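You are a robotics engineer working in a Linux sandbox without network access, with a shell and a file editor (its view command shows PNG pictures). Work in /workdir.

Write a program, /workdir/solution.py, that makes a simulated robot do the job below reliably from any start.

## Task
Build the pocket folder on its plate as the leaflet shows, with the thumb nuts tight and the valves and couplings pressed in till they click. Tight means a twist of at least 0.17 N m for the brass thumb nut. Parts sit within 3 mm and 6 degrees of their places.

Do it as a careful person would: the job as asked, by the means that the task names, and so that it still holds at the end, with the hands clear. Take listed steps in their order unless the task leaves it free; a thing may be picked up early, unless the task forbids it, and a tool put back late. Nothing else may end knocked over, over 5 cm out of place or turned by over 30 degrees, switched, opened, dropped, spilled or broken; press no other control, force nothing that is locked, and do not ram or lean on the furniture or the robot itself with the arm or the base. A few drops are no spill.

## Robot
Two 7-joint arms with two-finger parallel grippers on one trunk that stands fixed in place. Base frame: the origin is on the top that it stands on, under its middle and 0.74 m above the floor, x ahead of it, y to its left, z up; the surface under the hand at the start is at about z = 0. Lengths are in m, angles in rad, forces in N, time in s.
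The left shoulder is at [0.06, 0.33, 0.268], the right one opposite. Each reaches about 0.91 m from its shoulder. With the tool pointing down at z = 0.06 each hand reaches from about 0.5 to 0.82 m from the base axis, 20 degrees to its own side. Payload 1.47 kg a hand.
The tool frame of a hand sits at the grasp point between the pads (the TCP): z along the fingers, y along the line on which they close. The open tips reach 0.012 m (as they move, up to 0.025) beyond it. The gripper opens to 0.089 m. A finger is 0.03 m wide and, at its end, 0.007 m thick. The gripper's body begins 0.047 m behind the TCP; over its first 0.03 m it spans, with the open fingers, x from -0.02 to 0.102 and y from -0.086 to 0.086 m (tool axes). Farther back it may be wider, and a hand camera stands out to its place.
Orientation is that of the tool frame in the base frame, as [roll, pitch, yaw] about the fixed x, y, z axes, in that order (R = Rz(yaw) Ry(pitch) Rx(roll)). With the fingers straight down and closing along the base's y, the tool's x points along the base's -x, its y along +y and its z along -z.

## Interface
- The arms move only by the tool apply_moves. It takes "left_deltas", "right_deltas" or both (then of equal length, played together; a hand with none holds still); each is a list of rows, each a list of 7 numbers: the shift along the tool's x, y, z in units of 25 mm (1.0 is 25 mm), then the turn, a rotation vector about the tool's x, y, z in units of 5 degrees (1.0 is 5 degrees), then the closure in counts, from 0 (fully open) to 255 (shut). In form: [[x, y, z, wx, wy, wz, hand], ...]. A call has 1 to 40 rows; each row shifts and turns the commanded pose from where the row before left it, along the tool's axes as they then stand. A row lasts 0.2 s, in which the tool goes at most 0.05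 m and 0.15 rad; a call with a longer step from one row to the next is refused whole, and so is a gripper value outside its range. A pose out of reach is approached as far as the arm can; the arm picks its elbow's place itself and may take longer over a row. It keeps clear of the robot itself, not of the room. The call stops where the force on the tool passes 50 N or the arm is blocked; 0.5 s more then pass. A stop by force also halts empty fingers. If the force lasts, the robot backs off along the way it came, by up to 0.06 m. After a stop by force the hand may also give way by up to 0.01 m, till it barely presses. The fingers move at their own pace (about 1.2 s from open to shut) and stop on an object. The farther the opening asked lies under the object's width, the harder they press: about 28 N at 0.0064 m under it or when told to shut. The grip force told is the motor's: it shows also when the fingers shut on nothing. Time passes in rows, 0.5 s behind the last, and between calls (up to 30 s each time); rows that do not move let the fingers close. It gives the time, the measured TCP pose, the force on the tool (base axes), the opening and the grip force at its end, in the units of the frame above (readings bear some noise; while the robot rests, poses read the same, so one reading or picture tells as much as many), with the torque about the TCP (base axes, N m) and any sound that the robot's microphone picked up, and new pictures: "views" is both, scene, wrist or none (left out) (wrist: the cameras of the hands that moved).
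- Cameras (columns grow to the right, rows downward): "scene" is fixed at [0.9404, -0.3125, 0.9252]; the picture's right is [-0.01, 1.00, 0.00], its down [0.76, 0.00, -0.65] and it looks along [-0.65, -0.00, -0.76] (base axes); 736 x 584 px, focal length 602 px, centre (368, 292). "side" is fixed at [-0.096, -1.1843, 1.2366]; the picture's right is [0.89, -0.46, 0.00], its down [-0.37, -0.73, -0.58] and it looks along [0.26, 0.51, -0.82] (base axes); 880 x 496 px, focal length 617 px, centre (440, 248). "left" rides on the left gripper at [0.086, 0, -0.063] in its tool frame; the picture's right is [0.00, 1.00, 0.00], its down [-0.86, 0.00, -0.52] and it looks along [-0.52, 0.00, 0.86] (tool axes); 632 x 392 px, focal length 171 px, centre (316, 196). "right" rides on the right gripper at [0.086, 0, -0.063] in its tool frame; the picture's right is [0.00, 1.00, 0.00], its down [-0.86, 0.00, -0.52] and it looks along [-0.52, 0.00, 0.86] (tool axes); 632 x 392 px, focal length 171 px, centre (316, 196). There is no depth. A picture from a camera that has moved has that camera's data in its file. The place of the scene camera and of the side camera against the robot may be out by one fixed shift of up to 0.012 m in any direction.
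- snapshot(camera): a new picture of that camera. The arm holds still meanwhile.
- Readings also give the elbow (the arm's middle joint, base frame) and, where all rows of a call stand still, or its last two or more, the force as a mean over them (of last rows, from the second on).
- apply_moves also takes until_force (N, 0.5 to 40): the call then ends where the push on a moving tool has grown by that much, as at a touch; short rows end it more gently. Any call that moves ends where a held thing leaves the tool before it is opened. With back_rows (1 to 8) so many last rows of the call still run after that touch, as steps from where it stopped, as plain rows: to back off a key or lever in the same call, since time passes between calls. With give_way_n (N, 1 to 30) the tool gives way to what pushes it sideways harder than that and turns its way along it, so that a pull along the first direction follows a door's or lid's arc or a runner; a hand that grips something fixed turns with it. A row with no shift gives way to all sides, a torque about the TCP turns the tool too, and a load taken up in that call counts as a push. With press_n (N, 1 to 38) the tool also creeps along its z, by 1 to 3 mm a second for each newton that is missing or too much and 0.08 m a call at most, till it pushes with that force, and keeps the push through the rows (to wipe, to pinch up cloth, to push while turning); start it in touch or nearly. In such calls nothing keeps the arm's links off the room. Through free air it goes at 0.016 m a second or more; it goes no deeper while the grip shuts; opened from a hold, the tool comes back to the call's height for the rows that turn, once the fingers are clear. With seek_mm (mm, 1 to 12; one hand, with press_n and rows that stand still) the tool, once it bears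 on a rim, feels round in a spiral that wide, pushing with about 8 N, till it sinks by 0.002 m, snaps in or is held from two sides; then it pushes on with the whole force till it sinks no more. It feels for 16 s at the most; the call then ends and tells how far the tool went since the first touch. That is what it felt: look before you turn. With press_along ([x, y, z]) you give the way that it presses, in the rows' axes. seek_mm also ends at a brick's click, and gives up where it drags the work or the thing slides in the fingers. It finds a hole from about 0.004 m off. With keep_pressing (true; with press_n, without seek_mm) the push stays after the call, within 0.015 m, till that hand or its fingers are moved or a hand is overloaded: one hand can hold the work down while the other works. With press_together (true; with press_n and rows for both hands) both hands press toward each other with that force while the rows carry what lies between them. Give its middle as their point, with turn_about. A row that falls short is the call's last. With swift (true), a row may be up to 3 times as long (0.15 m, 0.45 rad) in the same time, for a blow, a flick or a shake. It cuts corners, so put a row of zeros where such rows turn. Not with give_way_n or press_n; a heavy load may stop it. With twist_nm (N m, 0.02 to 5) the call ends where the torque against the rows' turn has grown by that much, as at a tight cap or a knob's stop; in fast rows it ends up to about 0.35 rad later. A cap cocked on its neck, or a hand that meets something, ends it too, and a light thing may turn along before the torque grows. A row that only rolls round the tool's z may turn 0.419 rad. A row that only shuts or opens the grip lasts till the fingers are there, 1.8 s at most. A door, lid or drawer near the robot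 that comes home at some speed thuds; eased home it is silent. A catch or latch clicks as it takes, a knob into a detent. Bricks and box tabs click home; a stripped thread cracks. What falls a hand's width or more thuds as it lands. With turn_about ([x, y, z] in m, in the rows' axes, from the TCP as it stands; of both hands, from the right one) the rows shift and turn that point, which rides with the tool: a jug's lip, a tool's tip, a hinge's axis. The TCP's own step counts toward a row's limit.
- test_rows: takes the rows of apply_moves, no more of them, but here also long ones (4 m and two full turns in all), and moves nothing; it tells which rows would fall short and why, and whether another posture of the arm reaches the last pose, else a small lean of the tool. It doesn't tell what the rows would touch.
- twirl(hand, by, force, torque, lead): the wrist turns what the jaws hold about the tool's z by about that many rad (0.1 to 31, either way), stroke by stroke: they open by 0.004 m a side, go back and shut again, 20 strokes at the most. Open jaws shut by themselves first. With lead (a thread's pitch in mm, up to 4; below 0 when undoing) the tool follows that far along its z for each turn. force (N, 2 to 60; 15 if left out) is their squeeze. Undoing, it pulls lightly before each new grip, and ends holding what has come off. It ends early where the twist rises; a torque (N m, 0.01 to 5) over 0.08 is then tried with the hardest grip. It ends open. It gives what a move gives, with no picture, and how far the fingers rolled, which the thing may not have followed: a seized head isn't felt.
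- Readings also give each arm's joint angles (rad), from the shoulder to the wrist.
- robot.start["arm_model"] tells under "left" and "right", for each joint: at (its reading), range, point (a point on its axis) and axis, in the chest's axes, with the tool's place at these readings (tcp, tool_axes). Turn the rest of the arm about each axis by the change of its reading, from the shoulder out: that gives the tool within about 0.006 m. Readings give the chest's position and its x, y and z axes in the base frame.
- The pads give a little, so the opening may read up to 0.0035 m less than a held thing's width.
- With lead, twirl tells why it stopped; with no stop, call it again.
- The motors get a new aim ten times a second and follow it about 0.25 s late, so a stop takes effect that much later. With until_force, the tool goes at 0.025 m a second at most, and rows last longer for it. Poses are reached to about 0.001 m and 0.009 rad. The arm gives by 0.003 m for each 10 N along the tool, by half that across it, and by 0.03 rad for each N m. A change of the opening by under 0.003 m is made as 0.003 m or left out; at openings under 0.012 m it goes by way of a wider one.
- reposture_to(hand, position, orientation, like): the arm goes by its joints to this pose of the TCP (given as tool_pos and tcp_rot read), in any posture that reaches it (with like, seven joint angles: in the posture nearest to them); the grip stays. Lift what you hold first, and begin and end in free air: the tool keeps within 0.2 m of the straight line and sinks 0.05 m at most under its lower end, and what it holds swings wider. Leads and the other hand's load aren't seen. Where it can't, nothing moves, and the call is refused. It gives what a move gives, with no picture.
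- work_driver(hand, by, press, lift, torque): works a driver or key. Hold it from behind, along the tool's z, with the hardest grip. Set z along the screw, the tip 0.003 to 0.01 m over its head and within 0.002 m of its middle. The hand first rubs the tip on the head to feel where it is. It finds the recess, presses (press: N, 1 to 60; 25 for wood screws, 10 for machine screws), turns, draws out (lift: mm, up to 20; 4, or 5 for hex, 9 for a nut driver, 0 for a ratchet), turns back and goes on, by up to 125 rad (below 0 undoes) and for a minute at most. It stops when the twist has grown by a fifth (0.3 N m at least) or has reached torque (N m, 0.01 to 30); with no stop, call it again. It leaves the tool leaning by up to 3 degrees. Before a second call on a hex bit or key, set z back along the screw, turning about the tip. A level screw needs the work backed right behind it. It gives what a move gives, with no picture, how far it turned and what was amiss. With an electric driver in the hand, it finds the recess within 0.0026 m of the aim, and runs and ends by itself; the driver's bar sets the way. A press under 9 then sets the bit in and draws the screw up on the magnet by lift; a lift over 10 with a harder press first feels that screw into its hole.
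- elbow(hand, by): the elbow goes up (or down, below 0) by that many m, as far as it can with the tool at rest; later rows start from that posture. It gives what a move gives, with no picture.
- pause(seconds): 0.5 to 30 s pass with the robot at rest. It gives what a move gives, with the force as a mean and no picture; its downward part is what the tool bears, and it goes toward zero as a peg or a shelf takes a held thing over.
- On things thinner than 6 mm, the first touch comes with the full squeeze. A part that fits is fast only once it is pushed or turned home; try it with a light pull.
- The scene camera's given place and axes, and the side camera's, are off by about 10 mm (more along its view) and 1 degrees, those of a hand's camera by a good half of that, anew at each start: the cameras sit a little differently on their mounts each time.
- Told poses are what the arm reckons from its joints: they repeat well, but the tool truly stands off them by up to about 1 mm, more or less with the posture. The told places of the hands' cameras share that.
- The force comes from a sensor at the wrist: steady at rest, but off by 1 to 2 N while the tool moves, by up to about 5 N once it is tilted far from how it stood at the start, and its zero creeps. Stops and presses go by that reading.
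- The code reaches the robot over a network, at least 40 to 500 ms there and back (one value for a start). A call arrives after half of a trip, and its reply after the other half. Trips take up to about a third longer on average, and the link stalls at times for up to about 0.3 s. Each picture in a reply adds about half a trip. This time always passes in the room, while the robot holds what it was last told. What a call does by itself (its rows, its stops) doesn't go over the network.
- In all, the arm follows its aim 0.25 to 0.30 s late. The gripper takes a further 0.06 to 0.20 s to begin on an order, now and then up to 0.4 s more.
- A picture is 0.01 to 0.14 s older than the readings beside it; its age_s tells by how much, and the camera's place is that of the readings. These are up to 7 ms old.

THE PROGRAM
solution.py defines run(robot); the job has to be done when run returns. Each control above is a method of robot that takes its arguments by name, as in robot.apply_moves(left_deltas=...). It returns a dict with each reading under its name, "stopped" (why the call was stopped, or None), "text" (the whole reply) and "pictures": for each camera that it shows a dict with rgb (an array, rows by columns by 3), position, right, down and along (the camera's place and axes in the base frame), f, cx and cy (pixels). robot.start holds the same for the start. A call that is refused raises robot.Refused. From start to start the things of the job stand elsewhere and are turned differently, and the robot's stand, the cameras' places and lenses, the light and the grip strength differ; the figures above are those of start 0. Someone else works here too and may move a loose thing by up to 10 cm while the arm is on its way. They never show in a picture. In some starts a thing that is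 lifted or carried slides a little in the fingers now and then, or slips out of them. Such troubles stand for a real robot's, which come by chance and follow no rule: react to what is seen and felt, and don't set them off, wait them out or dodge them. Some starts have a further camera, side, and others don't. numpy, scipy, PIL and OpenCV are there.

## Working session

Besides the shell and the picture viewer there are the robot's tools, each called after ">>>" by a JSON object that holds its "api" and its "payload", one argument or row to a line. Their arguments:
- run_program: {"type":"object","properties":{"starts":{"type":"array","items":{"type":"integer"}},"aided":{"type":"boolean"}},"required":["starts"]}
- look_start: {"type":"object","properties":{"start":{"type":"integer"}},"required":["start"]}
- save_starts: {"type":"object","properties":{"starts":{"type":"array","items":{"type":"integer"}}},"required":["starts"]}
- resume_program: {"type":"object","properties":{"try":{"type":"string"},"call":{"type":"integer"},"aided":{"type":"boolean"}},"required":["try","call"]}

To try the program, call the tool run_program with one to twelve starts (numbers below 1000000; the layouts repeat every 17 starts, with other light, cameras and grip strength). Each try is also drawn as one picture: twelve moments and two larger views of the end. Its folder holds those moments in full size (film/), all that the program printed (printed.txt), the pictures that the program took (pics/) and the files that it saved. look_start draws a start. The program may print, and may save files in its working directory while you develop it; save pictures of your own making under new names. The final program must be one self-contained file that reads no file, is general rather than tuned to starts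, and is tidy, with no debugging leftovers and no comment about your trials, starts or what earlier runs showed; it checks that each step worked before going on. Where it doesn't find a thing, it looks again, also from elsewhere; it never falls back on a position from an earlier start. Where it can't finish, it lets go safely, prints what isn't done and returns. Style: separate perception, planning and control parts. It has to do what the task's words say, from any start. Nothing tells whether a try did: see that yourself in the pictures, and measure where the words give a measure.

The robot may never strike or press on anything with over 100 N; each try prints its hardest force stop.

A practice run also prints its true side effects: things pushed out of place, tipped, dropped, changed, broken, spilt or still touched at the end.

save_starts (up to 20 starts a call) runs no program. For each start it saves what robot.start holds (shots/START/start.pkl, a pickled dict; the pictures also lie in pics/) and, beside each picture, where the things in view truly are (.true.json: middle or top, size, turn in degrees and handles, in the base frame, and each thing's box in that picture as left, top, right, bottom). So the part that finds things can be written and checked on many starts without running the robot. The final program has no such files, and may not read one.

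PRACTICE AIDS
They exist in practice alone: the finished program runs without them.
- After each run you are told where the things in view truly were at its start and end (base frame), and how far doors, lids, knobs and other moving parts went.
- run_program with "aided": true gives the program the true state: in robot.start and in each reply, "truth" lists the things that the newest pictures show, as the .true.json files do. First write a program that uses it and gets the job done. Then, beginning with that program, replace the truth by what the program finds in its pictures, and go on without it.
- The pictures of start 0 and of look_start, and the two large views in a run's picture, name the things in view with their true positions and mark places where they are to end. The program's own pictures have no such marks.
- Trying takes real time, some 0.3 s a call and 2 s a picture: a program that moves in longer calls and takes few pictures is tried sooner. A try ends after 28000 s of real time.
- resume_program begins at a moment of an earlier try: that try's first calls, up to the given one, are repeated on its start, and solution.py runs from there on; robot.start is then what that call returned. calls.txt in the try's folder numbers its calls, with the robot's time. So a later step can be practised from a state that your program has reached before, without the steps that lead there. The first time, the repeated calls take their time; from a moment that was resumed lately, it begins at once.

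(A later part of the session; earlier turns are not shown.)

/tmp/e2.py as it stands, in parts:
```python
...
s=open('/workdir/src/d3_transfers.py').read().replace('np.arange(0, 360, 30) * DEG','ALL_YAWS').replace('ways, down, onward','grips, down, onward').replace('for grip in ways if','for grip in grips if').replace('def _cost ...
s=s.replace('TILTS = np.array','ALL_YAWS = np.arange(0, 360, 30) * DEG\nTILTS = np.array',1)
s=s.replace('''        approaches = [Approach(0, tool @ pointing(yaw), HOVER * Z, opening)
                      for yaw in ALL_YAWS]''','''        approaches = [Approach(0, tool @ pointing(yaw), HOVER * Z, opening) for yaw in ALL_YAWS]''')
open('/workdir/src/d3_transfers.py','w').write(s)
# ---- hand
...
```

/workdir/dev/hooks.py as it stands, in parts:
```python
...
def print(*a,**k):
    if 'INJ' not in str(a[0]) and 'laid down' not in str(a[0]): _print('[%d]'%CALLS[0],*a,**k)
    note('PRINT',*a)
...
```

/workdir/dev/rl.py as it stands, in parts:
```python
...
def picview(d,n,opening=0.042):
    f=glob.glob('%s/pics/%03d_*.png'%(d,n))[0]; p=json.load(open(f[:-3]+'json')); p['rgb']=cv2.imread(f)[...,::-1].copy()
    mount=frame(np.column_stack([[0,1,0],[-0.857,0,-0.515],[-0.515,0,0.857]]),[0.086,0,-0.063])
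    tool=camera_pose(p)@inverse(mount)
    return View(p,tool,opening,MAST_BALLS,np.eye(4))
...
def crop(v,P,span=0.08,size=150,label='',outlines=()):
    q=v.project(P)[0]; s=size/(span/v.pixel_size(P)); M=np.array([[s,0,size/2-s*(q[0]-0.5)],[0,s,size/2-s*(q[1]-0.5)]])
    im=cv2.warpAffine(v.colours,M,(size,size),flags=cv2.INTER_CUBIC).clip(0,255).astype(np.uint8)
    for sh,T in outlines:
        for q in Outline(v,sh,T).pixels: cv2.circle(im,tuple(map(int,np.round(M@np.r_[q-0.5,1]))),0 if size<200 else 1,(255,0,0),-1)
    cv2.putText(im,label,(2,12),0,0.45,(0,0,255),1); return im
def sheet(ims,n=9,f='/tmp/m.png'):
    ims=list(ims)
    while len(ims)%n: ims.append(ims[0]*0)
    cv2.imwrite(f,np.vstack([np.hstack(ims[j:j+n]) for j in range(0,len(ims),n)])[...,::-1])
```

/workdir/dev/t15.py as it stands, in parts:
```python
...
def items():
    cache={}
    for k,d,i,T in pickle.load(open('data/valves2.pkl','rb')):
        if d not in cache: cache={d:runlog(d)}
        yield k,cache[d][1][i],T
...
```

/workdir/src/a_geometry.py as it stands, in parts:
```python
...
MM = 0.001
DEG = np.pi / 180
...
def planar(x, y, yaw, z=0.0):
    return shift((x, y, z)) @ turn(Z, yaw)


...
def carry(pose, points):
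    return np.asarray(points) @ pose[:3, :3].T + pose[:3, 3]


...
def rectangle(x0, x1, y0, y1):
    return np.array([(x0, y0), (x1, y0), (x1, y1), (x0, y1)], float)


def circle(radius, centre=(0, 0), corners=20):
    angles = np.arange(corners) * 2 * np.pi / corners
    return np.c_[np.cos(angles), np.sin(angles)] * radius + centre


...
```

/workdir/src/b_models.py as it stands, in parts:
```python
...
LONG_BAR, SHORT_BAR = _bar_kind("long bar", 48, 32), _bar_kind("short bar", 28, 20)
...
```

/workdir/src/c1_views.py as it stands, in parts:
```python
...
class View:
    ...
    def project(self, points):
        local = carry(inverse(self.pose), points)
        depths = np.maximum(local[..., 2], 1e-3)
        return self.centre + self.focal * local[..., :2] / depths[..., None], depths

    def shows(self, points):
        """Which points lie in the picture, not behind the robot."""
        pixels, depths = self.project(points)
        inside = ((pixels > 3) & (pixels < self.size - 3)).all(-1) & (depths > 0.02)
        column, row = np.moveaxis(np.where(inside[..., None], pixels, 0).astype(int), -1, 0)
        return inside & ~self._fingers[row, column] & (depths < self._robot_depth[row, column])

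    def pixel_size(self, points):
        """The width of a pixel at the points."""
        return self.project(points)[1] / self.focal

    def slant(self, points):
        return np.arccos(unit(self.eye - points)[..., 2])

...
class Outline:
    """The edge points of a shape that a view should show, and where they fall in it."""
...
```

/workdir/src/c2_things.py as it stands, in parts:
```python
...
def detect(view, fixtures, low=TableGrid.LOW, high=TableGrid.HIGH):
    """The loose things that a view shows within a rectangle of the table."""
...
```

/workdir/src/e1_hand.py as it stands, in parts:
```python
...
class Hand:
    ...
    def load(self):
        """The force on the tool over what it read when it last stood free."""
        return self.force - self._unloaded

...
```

```bash
cd /workdir && cat src/c2_things.py
```

```text
# For each tone: its strength in a colour, the size of its patches, and the least that counts.
TONES = {
    "blue": (lambda r, g, b: (b - r) / (r + g + b + 0.3), 34 * MM, 0.1),
    "red": (lambda r, g, b: (r - g - np.abs(g - b)) / (r + g + b + 0.3), 18 * MM, 0.05),
    "green": (lambda r, g, b: (g - np.maximum(r, b)) / (r + g + b + 0.3), 18 * MM, 0.04),
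    "wood": (lambda r, g, b: np.minimum((r - b) / (r + g + b + 0.3), 0.1), 90 * MM, 0.04),
    "dark": (lambda r, g, b: -np.log(np.maximum(r, np.maximum(g, b)) + 0.2), 28 * MM, 0.2),
    "brass": (lambda r, g, b: (np.minimum(r, g) - b) / (r + g + b + 0.3), 24 * MM, 0.04),
    "light": (lambda r, g, b: np.log((r + g + b) / 3 + 0.1), 13 * MM, 0.035),
}
HOLE_TONE = (TONES["dark"][0], 6 * MM, 0.1)


def patches(colours, known, grid, tone, explained=False):
    """The middles of the patches of a tone in a picture from above, the strongest first."""
    strength, size, least = tone
    cells = size / grid.cell
    image = cv2.GaussianBlur(strength(*np.moveaxis(colours, 2, 0)).astype(np.float32), None, 0.7)
    image[~known] = strength(1.0, 1.0, 1.0)
    image = cv2.morphologyEx(image, cv2.MORPH_TOPHAT, np.ones((int(cells) * 2 + 1,) * 2))
    image = cv2.GaussianBlur(image * (known > explained), None, cells / 3.2)
    peaks = (image == ndimage.maximum_filter(image, int(cells / 2) * 2 + 1)) & (image > least) & known
    return grid.points[peaks][np.argsort(-image[peaks])].astype(float)


def search_steps(view, kind, spot, reach):
    """The coarseness at which to search for a thing at a spot, and the shifts to be tried."""
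    pixel = view.pixel_size(spot)
    level = int(np.clip(np.log2(kind.shape.radius / pixel / 12), 0, 2))
    step = pixel * 2 ** level
    count = np.ceil(reach / step)
    return lattice(*[np.arange(-count, count + 1) * step] * 2), level


def yaws_of(kind, down, step=7.5 * DEG):
    return [0.0] if kind.is_round and abs(down[2]) > 0.99 else np.arange(0, 2 * np.pi, step)


def guesses(view, kind, spot, down, floor=0.0, slack=7 * MM):
    """The likeliest poses of a thing whose anchor shows at a spot, with one of its directions down."""
    shifts, level = search_steps(view, kind, spot, max(slack, 0.65 * length(kind.core - kind.anchor).max()))
    rest = kind.resting(down)
    height = floor + carry(rest, kind.anchor)[2]
    x, y, _ = spot + (view.eye - spot) * (height - spot[2]) / (view.eye[2] - spot[2])
    poses = [planar(x, y, yaw, floor) @ rest for yaw in yaws_of(kind, down)]
    scores = search(view, kind.shape, poses, shifts, level)
    best = scores.max(1)
    tops = np.flatnonzero((best == ndimage.maximum_filter1d(best, 7, mode="wrap"))
                          & (best > max(0.27, 0.75 * best.max())))
    return [shift(shifts[scores[i].argmax()]) @ poses[i] for i in tops[np.argsort(-best[tops])][:3]]


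def is_bare(colours):
    """Which of these colours may be the table's."""
    return (colours.min(-1) > 0.6) & (colours.min(-1) > 0.85 * colours.max(-1))


def stands_out(view, thing, tone, others):
    """Whether a thing's core has the tone and what lies round it has not."""
    outward = np.c_[circle(1, corners=16), np.zeros(16)]
    corners = carry(thing.pose, thing.shape.corners)
    drop = (view.eye[2] - corners[:, 2].min() - MM) / (view.eye[2] - corners[:, 2:])
    shadow = view.eye + (corners - view.eye) * drop
    ring = shadow[(outward @ shadow.T).argmax(1)] + 5 * MM * outward
    along = np.r_[0, np.cumsum(length(np.roll(ring, -1, 0) - ring))]
    ring = np.column_stack([np.interp(np.arange(32) / 32 * along[-1], along[:-1], column,
                                      period=along[-1]) for column in ring.T])
    ring = ring[view.shows(ring)]
    for other in others:
        ring = ring[~other.hides(view.eye, ring)]
    core = carry(thing.pose, thing.kind.core)
    core = core[view.shows(core)]
    if len(ring) < 8 or len(core) < 4:
        return False
    around, inside = view.colours_at(ring), view.colours_at(core)
    strength, _, least = TONES[tone]
    own = np.percentile(strength(*inside.T), 30)
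    return (own > max(np.median(strength(*around.T)), strength(0.8, 0.8, 0.8)) + 0.7 * least
            and own > np.percentile(strength(*around.T), 85) and is_bare(around).mean() > 0.5)


def lying_play(kind, pose):
    """How a thing may be off on the table; a round one that stands has no turn to be found."""
    return ON_TABLE * (1, 1, 1, 1, 1, 1e-3 if kind.is_round and abs(pose[2, 2]) > 0.9 else 1)


def end_over_end(plug, pose):
    """The pose of a plug whose body is in the same place, with the stem at its other end."""
    return pose @ shift((0, 0, 2 * plug.anchor[2])) @ turn(X, np.pi)


CLEAR_GROOVE = 0.7


def groove(view, coupling, pose):
    """How much more a coupling's neck shows a groove than its stem, as a logarithm; 0 if one is hidden.

    Along the smooth stem the brightness changes evenly.
    """
    eye = carry(inverse(pose), view.eye)
    angles = heading(eye) + np.linspace(-65, 65, 9)[:, None] * DEG
    steps = np.linspace(3.5, 10, 14) * MM
    trend = np.vander(steps / MM, 2)
    unevenness = []
    for heights in (coupling.shoulder + steps, -steps):
        lines = np.stack(np.broadcast_arrays(4 * MM * np.cos(angles), 4 * MM * np.sin(angles), heights), -1)
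        hidden = coupling.shape.hides(eye, lines.reshape(-1, 3) * (1.25, 1.25, 1)).reshape(len(lines), -1)
        lines = carry(pose, lines)
        lines = lines[(view.shows(lines) & ~hidden).all(1)]
        if len(lines) < 4:
            return 0.0
        grey = view.sample(view.project(lines)[0], method=cv2.INTER_CUBIC).mean(2) / view.white.mean()
        brightness = np.log(grey.clip(0) + 0.1)
        unevenness.append(np.std(brightness - brightness @ trend @ np.linalg.pinv(trend)) + 1e-3)
    return np.log(unevenness[0] / unevenness[1])


def right_way_round(view, plug, pose, others):
    """A plug's pose or its reverse.  A valve is judged by the edges that only one of the two shows."""
    def merit(pose, rival):
        outline = Outline(view, plug.shape, pose, others)
        if plug in COUPLINGS:
            return outline.evidence() + 0.1 * groove(view, plug, pose)
        beyond = view.eye + 1.5 * (carry(pose, outline.local) - view.eye)
        own = ~Body(plug.shape, rival).hides(view.eye, beyond, view.pixel_size(place_of(pose)) / 2)
        weights = outline.weights[own]
        return np.sqrt(outline.snap(1).contrasts[own]) @ weights / (weights.sum() + 1e-9)

    reverse = fit([view], plug.shape, end_over_end(plug, pose), others=others)
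    return pose if merit(pose, reverse) >= merit(reverse, pose) else reverse


def tells_ends_apart(view, plug, pose):
    """Whether a view shows a plug from the side with both its ends, and a coupling's groove."""
    ends = carry(pose, np.outer([-plug.entry, plug.shoulder + plug.entry], Z))
    return (abs(unit(view.eye - ends.mean(0)) @ pose[:3, 2]) < 0.55 and view.shows(ends).all()
            and (plug not in COUPLINGS or groove(view, plug, pose) > CLEAR_GROOVE))


# For the things that are mainly a box: the tone of a ring on their top, and points on that ring.
RINGS = {MANIFOLD: ("red", MANIFOLD.core), CYLINDER: ("brass", _ring(4.6, 33, 30) * MM)}


def look_alikes(kind, pose):
    """The other poses in which a thing that is mainly a box takes the same place; its reverse first."""
    box = shift(place_of(kind.shape.boxes.poses[0]))
    rolls = np.arange(0, 360 * (kind in RINGS), 90 if kind is CYLINDER else 180) * DEG
    return [pose @ box @ turn(X, roll) @ turn(Z, yaw) @ inverse(box)
            for roll in rolls for yaw in (0, np.pi)][1:]


def likeness(view, kind, pose, others):
    """The evidence for a pose; more where the thing's ring shows in its place, less where it doesn't."""
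    evidence = Outline(view, kind.shape, pose, others).evidence()
    if kind not in RINGS or unit(view.eye - carry(pose, kind.anchor)) @ pose[:3, 2] < 0.4:
        return evidence
    tone, ring = RINGS[kind]
    rings = np.array([carry(each, ring) for each in (pose, look_alikes(kind, pose)[0])])
    here, opposite = (TONES[tone][0](*view.colours_at(each).T).mean() for each in rings)
    return evidence + view.shows(rings).all() * 1.5 * np.clip(here - opposite - 0.06, -0.1, 0.1)


def by_its_marks(views, kind, pose, others, margin=0.0):
    """The same pose, or one that looks much alike where the thing's marks fit that better."""
    def merit(pose):
        return np.mean([likeness(view, kind, pose, others) for view in views])

    if kind in COUPLINGS and sum(groove(view, kind, pose) for view in views) < -CLEAR_GROOVE:
        return end_over_end(kind, pose)
    rival = max((fit(views, kind.shape, each, others=others) for each in look_alikes(kind, pose)
                 if Body(kind.shape, each).floor > -6 * MM), key=merit, default=None)
    return pose if rival is None or merit(rival) < merit(pose) + margin else rival


def recognise(view, kind, poses, tones, others):
    """The thing that shows at one of the poses, or None."""
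    if not poses:
        return None
    evidence, pose = best_fit(view, kind.shape, poses, freedom=lying_play(kind, poses[0]),
                              others=others)
    if kind in PLUGS and evidence > kind.chance:
        pose = right_way_round(view, kind, pose, others)
    outline = Outline(view, kind.shape, pose, others)
    thing = Thing(kind, pose, evidence, view.pixel_size(carry(pose, kind.anchor)),
                  outline.weights.sum() * (evidence - kind.chance))
    if kind in PLUGS and not tells_ends_apart(view, kind, pose):
        thing.inspected = False
    if evidence > kind.chance and outline.share > 0.55 \
            and any(stands_out(view, thing, tone, others) for tone in tones):
        return thing
    return None


def covers(eye, body, thing):
    """Whether a body takes the place of a thing's core, as seen from the eye."""
    return body.hides(eye, carry(thing.pose, thing.kind.core)).sum() >= 2


def detect(view, fixtures, low=TableGrid.LOW, high=TableGrid.HIGH):
    """The loose things that a view shows within a rectangle of the table."""
    grid = TableGrid(2 * MM, 10 * MM, low, high)
    colours, known = view.from_above(grid)
    table = cv2.blur((is_bare(colours) & known).astype(np.float32), (75, 75)) \
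        > 0.3 * cv2.blur(known.astype(np.float32), (75, 75))
    found = []
    for tone in TONES:
        spots = patches(colours, known & table, grid, TONES[tone])
        spots = spots[(view.pixel_size(spots) < 3.2 * MM) & (view.slant(spots) < 58 * DEG)]
        others = fixtures + [thing for thing in found if thing.evidence > thing.kind.chance + 0.12]
        for body in others:
            spots = spots[~body.hides(view.eye, spots - 3 * MM * Z, 1.5 * MM)]
        for spot, kind in itertools.product(spots[:10], KINDS):
            if tone in kind.tones:
                thing = recognise(view, kind, guesses(view, kind, spot, kind.down), [tone], others)
                found += [thing] if thing else []
    kept = []
    for thing in sorted(found, key=lambda thing: -thing.support):
        if not any(covers(view.eye, body, thing) for body in kept + fixtures) \
                and not any(covers(view.eye, thing, other) for other in kept):
            kept.append(thing)
    return kept


def measure_in_hand(view, held):
    """The pose of a held thing in the tool's frame; it may have slid or swung between the pads.

    A picture doesn't tell how far off a small round thing is, so that may only slide along its axis.
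    """
    small = held.kind.is_round
    axes = shift(carry(held.pose, held.kind.centre) * small) @ turn(Y, np.arctan2(*held.pose[[0, 2], 2]))

    def refined(start, along, swing):
        freedom = np.repeat([MM, DEG], 3) * (0.1 if small else along, 0.2, along, 0.2, swing, 0.4)
        pose = fit([view], held.shape, view.tool @ start, freedom, view.tool @ axes)
        swung = length(np.cross(pose[:3, 2], (view.tool @ held.pose)[:3, 2]))
        return Outline(view, held.shape, pose).evidence() - 0.4 * swung * small, inverse(view.tool) @ pose

    slips = [(0, 0, 0), (0, 4, 0), (0, -4, 0), (0, 8, 0), (0, 0, 12), (0, 0, -12), (4, 0, 0), (-4, 0, 0)]
    starts = [axes @ shift((x * MM, 0, z * MM)) @ turn(Y, swing * DEG) @ inverse(axes) @ held.pose
              for x, z, swing in slips if not (x and small)]
    if held.kind is VALVE:
        starts.append(end_over_end(held.kind, held.pose))
    evidence, pose = refined(held.pose, 0.4, 0.5)
    best, slid = max((refined(start, 3, 8) for start in starts), key=lambda pair: pair[0])
    if best > evidence + 0.06:
        evidence, pose = best, slid
    if held.kind in COUPLINGS and groove(view, held.kind, view.tool @ pose) < -CLEAR_GROOVE:
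        pose = end_over_end(held.kind, pose)
    return evidence, pose


def measure_seated(view, body, others):
    """The pose of a body that sits on its pins, where it has a little play."""
    play = np.array([0.7 * MM, 0.7 * MM, 0.1 * MM, 0.05 * DEG, 0.05 * DEG, 0.7 * DEG])
    return fit([view], body.shape, body.pose, play, others=others, reaches=(2.5, 1.5))


def stands_at(view, thing, others, rivals):
    """Whether a view bears out a thing's pose, and not one of the rival poses much better."""
    evidences = [likeness(view, thing.kind, measure_seated(view, Body(thing.shape, pose), others), others)
                 for pose in [thing.pose] + rivals + look_alikes(thing.kind, thing.pose)]
    return evidences[0] > max(0.7 * thing.kind.chance, max(evidences) - 0.06)
```

```bash
cd /workdir && cat src/e2_rig.py
```

```text
class Rig:
    """Both arms among the things: travels, looks, and keeps the scene up to date."""

    LOOKING_TILTS, CLOSE_TILTS = np.array([31, 10, 50]) * DEG, np.array([-10, 0]) * DEG
    YAW_PLAY = np.array([0, -25, 25, -50, 50]) * DEG

    def __init__(self, robot):
        self.robot, readings = robot, dict(robot.start)
        self.hands = {side: Hand(robot, side, readings) for side in SIDES}
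        self.scene = Scene([hand.arm.shoulder for hand in self.hands.values()])
        self.planner = Planner(self.scene, {side: hand.arm for side, hand in self.hands.items()},
                               self.postures)
        self.active, self.last_spot = "left", np.array([0.3, 0, 0])

    @property
    def postures(self):
        return {side: hand.joints for side, hand in self.hands.items()}

    def travel(self, hand, goals):
        """Goes by the joints to the first of the postures to which a way is found."""
        space = self.planner.space(hand.side, hand.opening, self.scene.obstacles(),
                                   hand.held and hand.held.boxes, self.postures[OTHER[hand.side]])
        self._back_away(hand, space)
        for (patience, steps_back), (index, goal) in itertools.product(((40, 0), (150, 12), (1500, 12)),
                                                                       enumerate(goals[:4])):
            for variant in range(2 if patience < 1000 else 3):
                path = PathPlanner(space, hand.joints, goal).plan(patience, variant, hand.trail[:steps_back])
                if path and self._follow(hand, path):
                    return index
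        for goal in goals[:4]:
            self.planner.note_failure(hand.side, goal)
        raise Setback(f"the {hand.side} arm found no way")

    def _back_away(self, hand, space):
        """Draws a hand back from the other arm where it is too close to it for travelling."""
        for _ in range(3):
            room = space.arm_room(hand.joints)[0]
            goal = shift(0.03 * self.planner.away_from_other(hand.side, hand.aim)) @ hand.aim
            if room < 0 and room < space.arm_room(hand.joints, shy=0)[0] \
                    and space.tool_room(goal)[0] > PathPlanner.TOOL_MARGIN:
                hand.move(goal)

    def _follow(self, hand, path, splits=3):
        """Goes through the postures, by halves where a step is refused; tells whether it got there."""
        for joints in path:
            try:
                if hand.go_by_joints(joints)["stopped"]:
                    raise Setback(f"the {hand.side} arm was stopped on its way")
            except self.robot.Refused:
                near = distance_between(hand.pose, hand.arm.tool(joints)[0]) < 8 * MM
                halves = [(hand.joints + joints) / 2, joints]
                if not (near or splits and self._follow(hand, halves, splits - 1)):
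                    return False
            if not hand.arm.alike(hand.joints, joints):
                return False
        return True

    def lift(self, hand, height=TRAVEL_HEIGHT):
        """Rises straight up till the gripper and its load are so high over the table."""
        boxes = Boxes.joined([gripper(hand.opening).boxes] + ([hand.held.boxes] if hand.held else []))
        missing = height - boxes.at(hand.pose).floors().min()
        if missing > 5 * MM:
            hand.move(raised(hand.aim, missing))

    def arrive(self, hand, stations):
        """Brings a hand to the hover of the first station to which a way is found."""
        station = stations[self.travel(hand, [station.joints for station in stations])]
        try:
            hand.reach(shift(station.approach.back) @ station.approach.pose)
        except Setback as setback:
            self.planner.note_failure(hand.side, station.low, for_good=isinstance(setback, Barred))
            raise
        return station

    def park(self, hand):
        parked = self.planner.parked[hand.side]
        if not hand.arm.alike(hand.joints, parked):
            self.travel(hand, [parked])

    def use(self, side):
        """Gives a hand, with the other one out of its way."""
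        self.park(self.hands[OTHER[side]])
        self.active = side
        return self.hands[side]

    def view(self, hand):
        other = self.hands[OTHER[hand.side]]
        own = arm_balls(hand.arm, hand.joints)[np.flatnonzero(BALL_LINK < 5)]
        balls = np.vstack([MAST_BALLS, own, arm_balls(other.arm, other.joints)])
        return View(hand.picture(), hand.pose, hand.opening, balls, hand.correction)

    def look(self, side, spot, distance, yaws=ALL_YAWS, tilts=LOOKING_TILTS, overhead=False):
        """A view of a spot from about that far, or None where the arm can't get there."""
        hand = self.hands[side]
        goals = self.planner.lookouts(side, hand.opening, hand.mount, np.asarray(spot, float),
                                      distance, hand.joints, yaws, tilts, overhead)
        try:
            if goals:
                self.travel(self.use(side), goals)
                hand.move(hand.aim)
                return self.view(hand)
        except Setback as setback:
            print(f"no view: {setback}")
        return None

    def look_at(self, spot, distance, **options):
        """A view of a spot with whichever hand can take it, or None."""
        side = self.planner.nearer_side(spot + 0.05 * SIDES[self.active] * Y)
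        for side, farther in itertools.product((side, OTHER[side]), (1, 1.25)):
            view = self.look(side, spot, distance * farther, **options)
            if view:
                return view
        return None

    def look_round(self):
        view = self.look_at(self.last_spot * (1, 1, 0), 0.2)
        if view:
            self.scene.observe(view)

    def inspect(self, thing):
        """Looks at a thing from as close by as the fingers allow; at a plug till its ends can be told."""
        across = heading(thing.pose[:3, 2]) + np.array([90, 270, 70, 110, 250, 290]) * DEG
        for yaws in (across, across + 45 * DEG, across + 90 * DEG) if thing.kind in PLUGS else (ALL_YAWS,):
            view = self.look_at(thing.middle, 0.115, yaws=yaws, tilts=self.CLOSE_TILTS, overhead=True) \
                or self.look_at(thing.middle, 0.19, yaws=yaws)
            if view:
                self.scene.observe(view)
            if thing.inspected or thing not in self.scene.loose:
                break
        thing.inspected = True
        if not self.scene.is_sure(thing):
            self.scene.forget(thing)

    def find_fixtures(self):
        """Finds the plate and the leaflet from high up, and calibrates both cameras on the plate."""
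        for hand in self.hands.values():
            self.lift(hand, 0.36)
        self.planner.parked = self.postures
        plate, view = self._locate_plate()
        self.scene.plate = Body(PLATE, plate)
        self.planner.choose_parking()
        side = self.planner.nearer_side(place_of(plate))
        leaflet = self._locate_leaflet(side, plate, view)
        self.scene.leaflet = Body(LEAFLET, leaflet @ shift((-0.02, 0, 0)))
        self.planner.floor = PARTS_HEIGHT
        views = {}
        self._calibrate(side, views)
        leaflet = self.scene.plate.pose @ inverse(plate) @ leaflet
        self.scene.leaflet.pose = refine_leaflet(views[side], leaflet)
        self._calibrate(OTHER[side], views)
        for view in itertools.chain(*views.values()):
            self.scene.observe(view)

    def _locate_plate(self):
        ahead = np.array([0, -30, 30, -60, 60]) * DEG
        for x, y in ((0.38, 0.15), (0.38, -0.15), (0.33, 0.42), (0.33, -0.42), (0.5, 0), (0.25, 0)):
            view = self.look("left" if y >= 0 else "right", (x, y, 0), 0.48, ahead)
            evidence, plate = find_plate(view) if view else (0, None)
            if evidence > 0.6:
                return plate, view
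        raise Setback("the plate was not found")

    def _locate_leaflet(self, side, plate, view):
        ahead = heading(plate[:3, 0]) + np.array([0, -30, 30, -60, 60]) * DEG
        for x, y in ((0.08, 0), (0.08, 0.1), (0.08, -0.1), (0, 0)):
            evidence, leaflet = find_leaflet([view], plate) if view else (0, None)
            if evidence > 0.7 and Outline(view, LEAFLET, leaflet).share > 0.6:
                return leaflet
            view = self.look(side, carry(plate, (x, y, 0)), 0.48, ahead)
        raise Setback("the leaflet was not found")

    def _calibrate(self, side, views):
        """Adds views of the plate from all round to those of the other hand, and calibrates on them all."""
        plate, first = self.scene.plate, heading(self.hands[side].pose[:3, 0])
        own = views[side] = []
        for k, (distance, tilt) in enumerate(((0.27, 31), (0.2, 5), (0.25, 31), (0.19, 15), (0.24, 40),
                                              (0.3, 20), (0.22, 20), (0.26, 5))):
            yaws = first + (72 * k + 36 * (k > 4) + np.array([0, -20, 20])) * DEG
            view = self.look(side, plate.middle, distance, yaws, np.array([tilt, 20]) * DEG)
            own += [view] if view else []
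            if len(own) >= 4 and k >= 4:
                corrections, pose = calibrate(list(views.values()), plate.pose)
                if np.mean([Outline(view, PLATE, pose).evidence() for view in own]) > 0.6:
                    plate.pose = pose
                    for calibrated, correction in zip(views, corrections):
                        self.hands[calibrated].correction = correction
                    return
        raise Setback(f"the {side} camera could not be calibrated on the plate")

    def search(self, kinds, centre, radius=0.63, height=0.24, enough=np.inf):
        """Looks over the unseen table round a centre till enough things of each kind are found."""
        scene = self.scene
        for _ in range(45):
            lacking = [kind for kind in kinds if len(scene.sure(kind)) < min(scene.wanted(kind), enough)]
            if not lacking:
                return True
            doubtful = [thing for kind in lacking for thing in scene.at_hand(kind)
                        if not scene.is_sure(thing)]
            complete = all(len(scene.at_hand(kind)) >= min(scene.wanted(kind), enough)
                           for kind in lacking)
            spot = None if doubtful and complete \
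                else scene.next_spot(centre, radius, SIDES[self.active])
            if spot is not None:
                view = self.look_at(spot, height)
                if view:
                    scene.observe(view)
            elif doubtful:
                here = place_of(self.hands[self.active].pose)
                self.inspect(min(doubtful, key=lambda thing: length(thing.middle - here)))
            else:
                break
        return False

    def retrieve(self, kind, known, guess=None, radius=0.2):
        """Looks farther and farther round the last spot for a part that is none of the known ones."""
        scene, tried, found = self.scene, [], []
        self.planner.floor = STRAY_HEIGHT
        scene.forget(guess)
        for guess in itertools.chain([guess] if guess else [], self._stray_guesses(kind, known, radius)):
            if all(length(guess.middle - middle) > 0.4 * kind.shape.radius for middle in tried):
                tried.append(guess.middle)
                thing = self._examine(guess, scene.fixtures + known)
                if thing and thing.evidence > min(0.85 * kind.proof, 0.44) and not scene.knows_better(thing):
                    found = [thing] if thing.evidence > kind.proof else found + [thing]
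                if len(tried) > 15 or (found and found[0].evidence > kind.proof):
                    break
        self.planner.floor = PARTS_HEIGHT
        if found:
            scene.adopt(max(found, key=self._promise))

    def _promise(self, thing):
        """How likely a thing is the lost part: that seldom lies far from where it was last."""
        return thing.evidence - length(thing.middle - self.last_spot) / 3

    def _stray_guesses(self, kind, known, radius):
        """Looks here and there, and yields what might be the part: the best guesses first."""
        scene, poor = self.scene, []
        for count, view in enumerate(self._views_round(self.last_spot * (1, 1, 0), radius)):
            if view:
                scene.observe(view)
                known[:] = [thing for thing in known if thing in scene.loose]
                yield from [thing for thing in scene.loose if thing.kind is kind and thing not in known]
                guesses = [guess for guess in strays(view, kind, scene.floors, scene.fixtures + known)
                           if scene.is_open_table(guess.middle)]
                good = [guess for guess in guesses[:2] if guess.evidence > 0.45]
                poor += guesses[len(good):]
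                yield from good
            if count % 4 == 1:
                poor.sort(key=self._promise, reverse=True)
                yield from poor[:2]
                del poor[:2]

    def _views_round(self, centre, radius):
        """Views ever farther round a spot; the fingers hide some of it, so it is seen from all sides."""
        first = heading(self.hands[self.active].pose[:3, 0])
        sides = {0: 0, 1: 180, 6: 90, 7: 270}
        self.scene.forget_seen()
        for count in range(27):
            if count in sides:
                yield self.look_at(centre, 0.21, yaws=first + sides[count] * DEG + self.YAW_PLAY)
            else:
                spot = self.scene.next_spot(centre, radius * (1 + count / 13), SIDES[self.active])
                yield None if spot is None else self.look_at(spot, 0.21)

    def _examine(self, guess, others):
        """Looks at a guessed thing from three sides; gives the thing that fits the views best, or None."""
        first = heading(self.hands[self.active].pose[:3, 0])
        self.scene.suspects = [guess]
        views = [self.look_at(guess.middle, max(0.17, 0.11 + guess.top), tilts=np.array([0, 10, 25]) * DEG,
                              yaws=first + side * DEG + self.YAW_PLAY)
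                 for side in (0, 120, 240)]
        self.scene.suspects = []
        views = [view for view in views if view]
        return examine(views, guess, self.scene.floors, others) if views else None
```

```bash
cd /workdir && cat > /tmp/a.py <<'EOF'
exec(open('/workdir/dev/rl.py').read())
d='/workdir/runs/053_start211'
P=np.array([0.19,0.769,0.01]); ims=[]
for f in sorted(glob.glob(d+'/pics/*_left.png')):
    n=int(f.split('/')[-1][:3]); v=picview(d,n)
    if v.shows(P[None])[0] and v.pixel_size(P)<0.0025:
        print(n,np.round(v.eye,3),'pix %.2f slant %.0f'%(v.pixel_size(P)/MM,v.slant(P)/DEG))
        ims.append(crop(v,P,0.16,200,str(n)))
sheet(ims,6)
EOF
OMP_NUM_THREADS=1 python /tmp/a.py
```

```text
0 [ 1.115 -0.052  0.812] pix 2.10 slant 57
140 [0.445 0.389 0.151] pix 1.42 slant 73
146 [0.445 0.39  0.152] pix 1.41 slant 73
228 [0.268 0.04  0.195] pix 2.45 slant 76
265 [0.159 0.311 0.224] pix 1.38 slant 65
271 [0.244 0.112 0.166] pix 2.06 slant 77
315 [0.406 0.081 0.194] pix 2.25 slant 76
```

```bash
cd /workdir && cat > /tmp/a.py <<'EOF'
exec(open('/workdir/dev/rl.py').read())
d='/workdir/runs/053_start211'
out=[]
for f in sorted(glob.glob(d+'/pics/*.json')):
    n=int(f.split('/')[-1][:3])
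    if n==0: continue
    p=json.load(open(f)); e=np.array(p['position']); a=np.array(p['along']); s=e-a*e[2]/a[2]
    out.append('%d%s(%.2f,%.2f h%.2f)'%(n,f.split('_')[-1][0],s[0],s[1],e[2]))
print(' '.join(out))
EOF
OMP_NUM_THREADS=1 python /tmp/a.py
```

```text
6l(0.38,0.15 h0.48) 12l(0.33,0.30 h0.30) 16l(0.32,0.29 h0.21) 20l(0.33,0.30 h0.28) 23l(0.34,0.29 h0.21) 27l(0.33,0.30 h0.26) 35r(0.31,0.30 h0.21) 39r(0.33,0.30 h0.28) 42r(0.33,0.29 h0.21) 46r(0.32,0.30 h0.24) 50r(0.40,-0.16 h0.25) 54r(-0.00,-0.04 h0.23) 58r(0.64,-0.00 h0.25) 65l(0.44,0.76 h0.25) 71l(0.14,0.16 h0.12) 77l(0.18,0.05 h0.12) 82l(0.17,-0.05 h0.12) 86l(0.22,0.01 h0.12) 90l(0.48,0.11 h0.12) 93l(0.55,0.01 h0.12) 100l(0.43,0.64 h0.14) 110l(0.35,0.29 h0.15) 116l(0.35,0.29 h0.15) 124l(0.11,0.54 h0.14) 140l(0.35,0.38 h0.15) 146l(0.35,0.38 h0.15) 153l(0.14,-0.47 h0.08) 163r(0.20,-0.40 h0.20) 166r(0.20,-0.20 h0.25) 170r(0.20,-0.40 h0.21) 174r(0.20,-0.39 h0.24) 178r(0.40,-0.41 h0.20) 182r(0.40,-0.41 h0.22) 186r(0.40,-0.41 h0.22) 191r(0.20,-0.41 h0.22) 195r(0.04,-0.32 h0.26) 199r(0.16,-0.08 h0.22) 202r(0.52,-0.24 h0.22) 206r(0.28,-0.40 h0.19) 210r(0.28,-0.40 h0.22) 213r(0.28,-0.40 h0.22) 217r(0.20,-0.39 h0.21) 225l(0.36,0.08 h0.22) 228l(0.34,0.13 h0.19) 231l(0.34,0.13 h0.19) 234l(0.33,0.12 h0.19) 238l(0.39,-0.01 h0.17) 241l(0.41,-0.02 h0.17) 244l(0.40,0.01 h0.17) 251l(-0.04,0.04 h0.25) 256l(0.18,0.32 h0.22) 260l(0.18,0.32 h0.22) 265l(0.18,0.32 h0.22) 268l(0.18,0.16 h0.18) 271l(0.16,0.17 h0.17) 275l(0.18,0.16 h0.18) 281r(0.43,-0.41 h0.20) 285r(0.44,-0.40 h0.23) 290r(0.43,-0.41 h0.20) 293r(0.60,0.04 h0.22) 299l(0.46,0.22 h0.19) 303l(0.47,0.23 h0.19) 306l(0.46,0.23 h0.19) 309l(0.47,0.18 h0.19) 312l(0.46,0.17 h0.19) 315l(0.47,0.18 h0.19) 322r(0.20,-0.39 h0.21) 325r(0.32,-0.24 h0.22) 328r(0.04,-0.28 h0.21) 332r(0.16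,-0.08 h0.22) 335r(0.44,-0.08 h0.22) 342l(0.23,0.11 h0.16) 345l(0.24,0.13 h0.16) 348l(0.24,0.13 h0.16) 352l(0.29,-0.03 h0.19) 355l(0.28,-0.04 h0.19) 358l(0.30,-0.03 h0.19) 365r(0.16,-0.20 h0.16) 370r(0.14,-0.21 h0.16) 373r(0.14,-0.21 h0.16) 378r(0.20,-0.39 h0.25) 381r(0.18,-0.40 h0.22) 384r(0.20,-0.39 h0.25) 387r(0.64,-0.28 h0.22) 441r(0.20,-0.39 h0.25) 445r(0.22,-0.40 h0.22) 450r(0.20,-0.39 h0.24) 455r(0.45,-0.42 h0.20) 459r(0.45,-0.41 h0.23) 462r(0.45,-0.41 h0.23) 465r(0.48,-0.41 h0.23) 469r(0.48,-0.42 h0.20) 473r(0.48,-0.41 h0.23) 477r(0.31,-0.40 h0.23) 481r(0.31,-0.40 h0.23) 486r(0.31,-0.41 h0.20) 489r(0.12,-0.04 h0.22) 492r(0.56,-0.20 h0.22) 495r(0.48,-0.04 h0.16) 499r(0.49,-0.03 h0.16) 502r(0.47,-0.03 h0.16) 505r(0.33,-0.11 h0.16) 508r(0.34,-0.12 h0.16) 511r(0.33,-0.10 h0.16) 519r(0.00,-0.32 h0.20) 529l(0.36,0.08 h0.22) 535r(0.20,-0.39 h0.21) 540r(-0.04,0.04 h0.25) 544r(0.68,-0.32 h0.22) 547r(0.59,-0.40 h0.19) 550r(0.59,-0.40 h0.19) 553r(0.59,-0.40 h0.22)
```

```bash
cd /workdir && cat > /tmp/a.py <<'EOF'
exec(open('/workdir/dev/rl.py').read())
d='/workdir/runs/053_start211'
ims=[]
for n in (50,65,153,166,178,182):
    v=picview(d,n,0.088 if n!=153 else 0.04)
    im=v.colours.clip(0,255).astype(np.uint8).copy() if hasattr(v,'colours') else None
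    for t in detect(v,[]):
        if t.kind in (LONG_BAR,SHORT_BAR):
            print(n,t.kind.name,np.round(t.middle,3),'ev %.2f sup %.1f pix %.1f'%(t.evidence,t.support,t.pixel/MM))
            for q in Outline(v,t.shape,t.pose).pixels: cv2.circle(im,tuple(map(int,q)),0,(255,0,0),-1)
    cv2.putText(im,str(n),(5,20),0,0.7,(255,0,0),2); ims.append(im)
sheet(ims,2)
EOF
OMP_NUM_THREADS=1 python /tmp/a.py
```

```text
50 long bar [ 0.181 -0.417  0.013] ev 0.54 sup 6.9 pix 1.4
65 short bar [0.345 0.805 0.013] ev 0.76 sup 55.9 pix 1.4
65 long bar [0.121 0.55  0.013] ev 0.65 sup 32.6 pix 1.4
166 long bar [ 0.079 -0.431  0.014] ev 0.51 sup 2.3 pix 1.4
```

View /tmp/m.png

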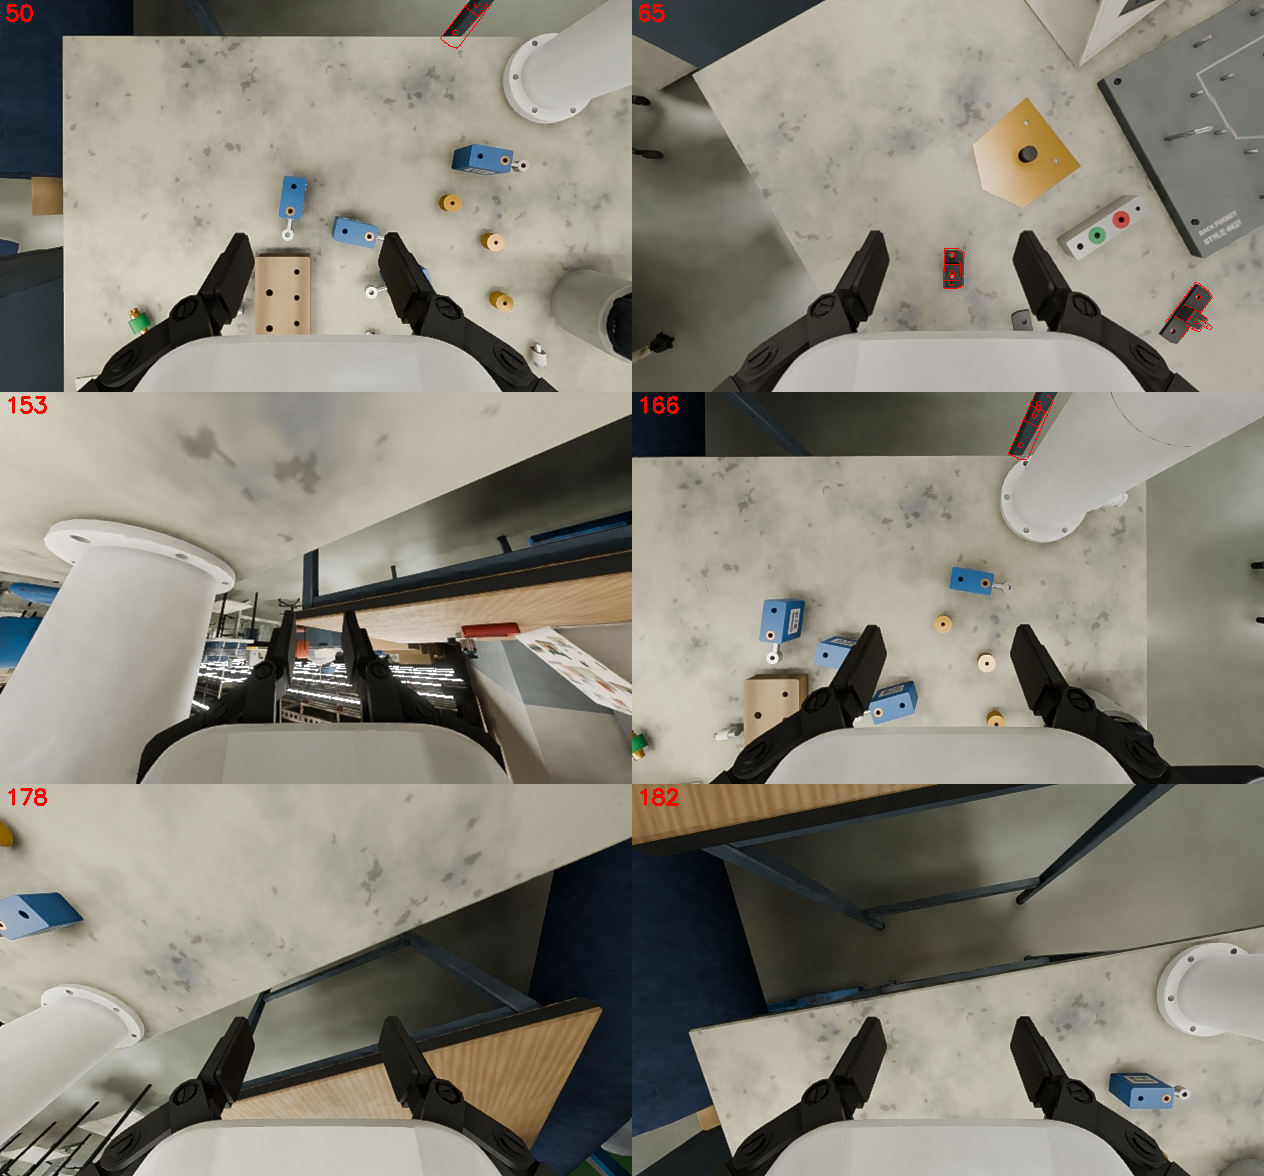

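```bash
cd /workdir && grep -n "class TableGrid" -A16 src/c1_views.py; grep -n "SURROUNDINGS" -B2 -A6 src/b_models.py | head -40; cat > /tmp/a.py <<'EOF'
exec(open('/workdir/dev/rl.py').read())
PL={204:(0.35,-0.3,0),205:(0.35,-0.3,0),206:(0.389,0.177,-45),207:(0.35,0.2,0),208:(0.35,0.3,0),211:(0.35,0.3,0),213:(0.35,0.1,0),214:(0.3,0.1,0)}
ims=[]
xs=np.arange(-0.62,0.62,0.005); ys=np.arange(-0.8,0.8,0.005)
G=np.stack(np.meshgrid(xs,ys,[0.0],indexing='ij'),-1)[:,:,0]
for s,(x,y,a) in PL.items():
    d='/workdir/runs/053_start%d'%s; T=planar(x,y,a*DEG); P=carry(T,G).reshape(-1,3); stack=[]
    for f in sorted(glob.glob(d+'/pics/*.json'))[:60]:
        n=int(f.split('/')[-1].split('_')[0])
        if n==0: continue
        v=picview(d,n,0.06); ok=v.shows(P)&(v.pixel_size(P)<0.006)&(v.slant(P)<70*DEG)
        c=np.full((len(P),3),np.nan,np.float32); q=v.project(P[ok])[0].astype(int); c[ok]=v.colours[q[:,1].clip(0,391),q[:,0].clip(0,631)]; stack.append(c)
    import warnings; warnings.simplefilter('ignore')
    im=np.nan_to_num(np.nanmedian(stack,0)).reshape(len(xs),len(ys),3).clip(0,255).astype(np.uint8).copy()
    cv2.rectangle(im,(int((0.8-0.68)/0.005),int((0.62-0.42)/0.005)),(int((0.8+0.68)/0.005),int((0.62+0.42)/0.005)),(255,0,0),1)
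    cv2.putText(im,str(s),(3,14),0,0.5,(255,255,0),1); ims.append(im)
sheet(ims,4)
EOF
OMP_NUM_THREADS=1 python /tmp/a.py
```

```text
7:class TableGrid:
8-    """Square cells that cover the table round the robot; rows run along x."""
9-
10-    LOW, HIGH = np.array([-0.36, -1.08]), np.array([0.88, 1.08])
11-
12-    def __init__(self, cell, height, low=LOW, high=HIGH):
13-        self.cell = cell
14-        xs, ys = (np.arange(a, b, cell, dtype=np.float32) for a, b in zip(low, high))
15-        self.points = np.stack(np.meshgrid(xs, ys, np.float32(height), indexing="ij"), -1)[:, :, 0]
16-
17-
18-def camera_pose(picture):
19-    u, _, vt = np.linalg.svd(np.column_stack([picture[k] for k in ("right", "down", "along")]))
20-    return frame(u @ vt, picture["position"])
21-
22-
23-class View:
196-
197-PLATE, LEAFLET, FOOT, MAST_FOOT = _plate(), _leaflet(), _foot(), _mast_foot()
198:SURROUNDINGS = _surroundings()
199-
200-
201-# Where the pads take a thing that lies as usual, in mm: the point between them, the axis along
202-# which they close, the width there, how far the hold reaches to either side, and how deep below
203-# the point the tips should go and may go.
204-Site = namedtuple("Site", "point axis width reach depth deepest cost", defaults=[0])
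```

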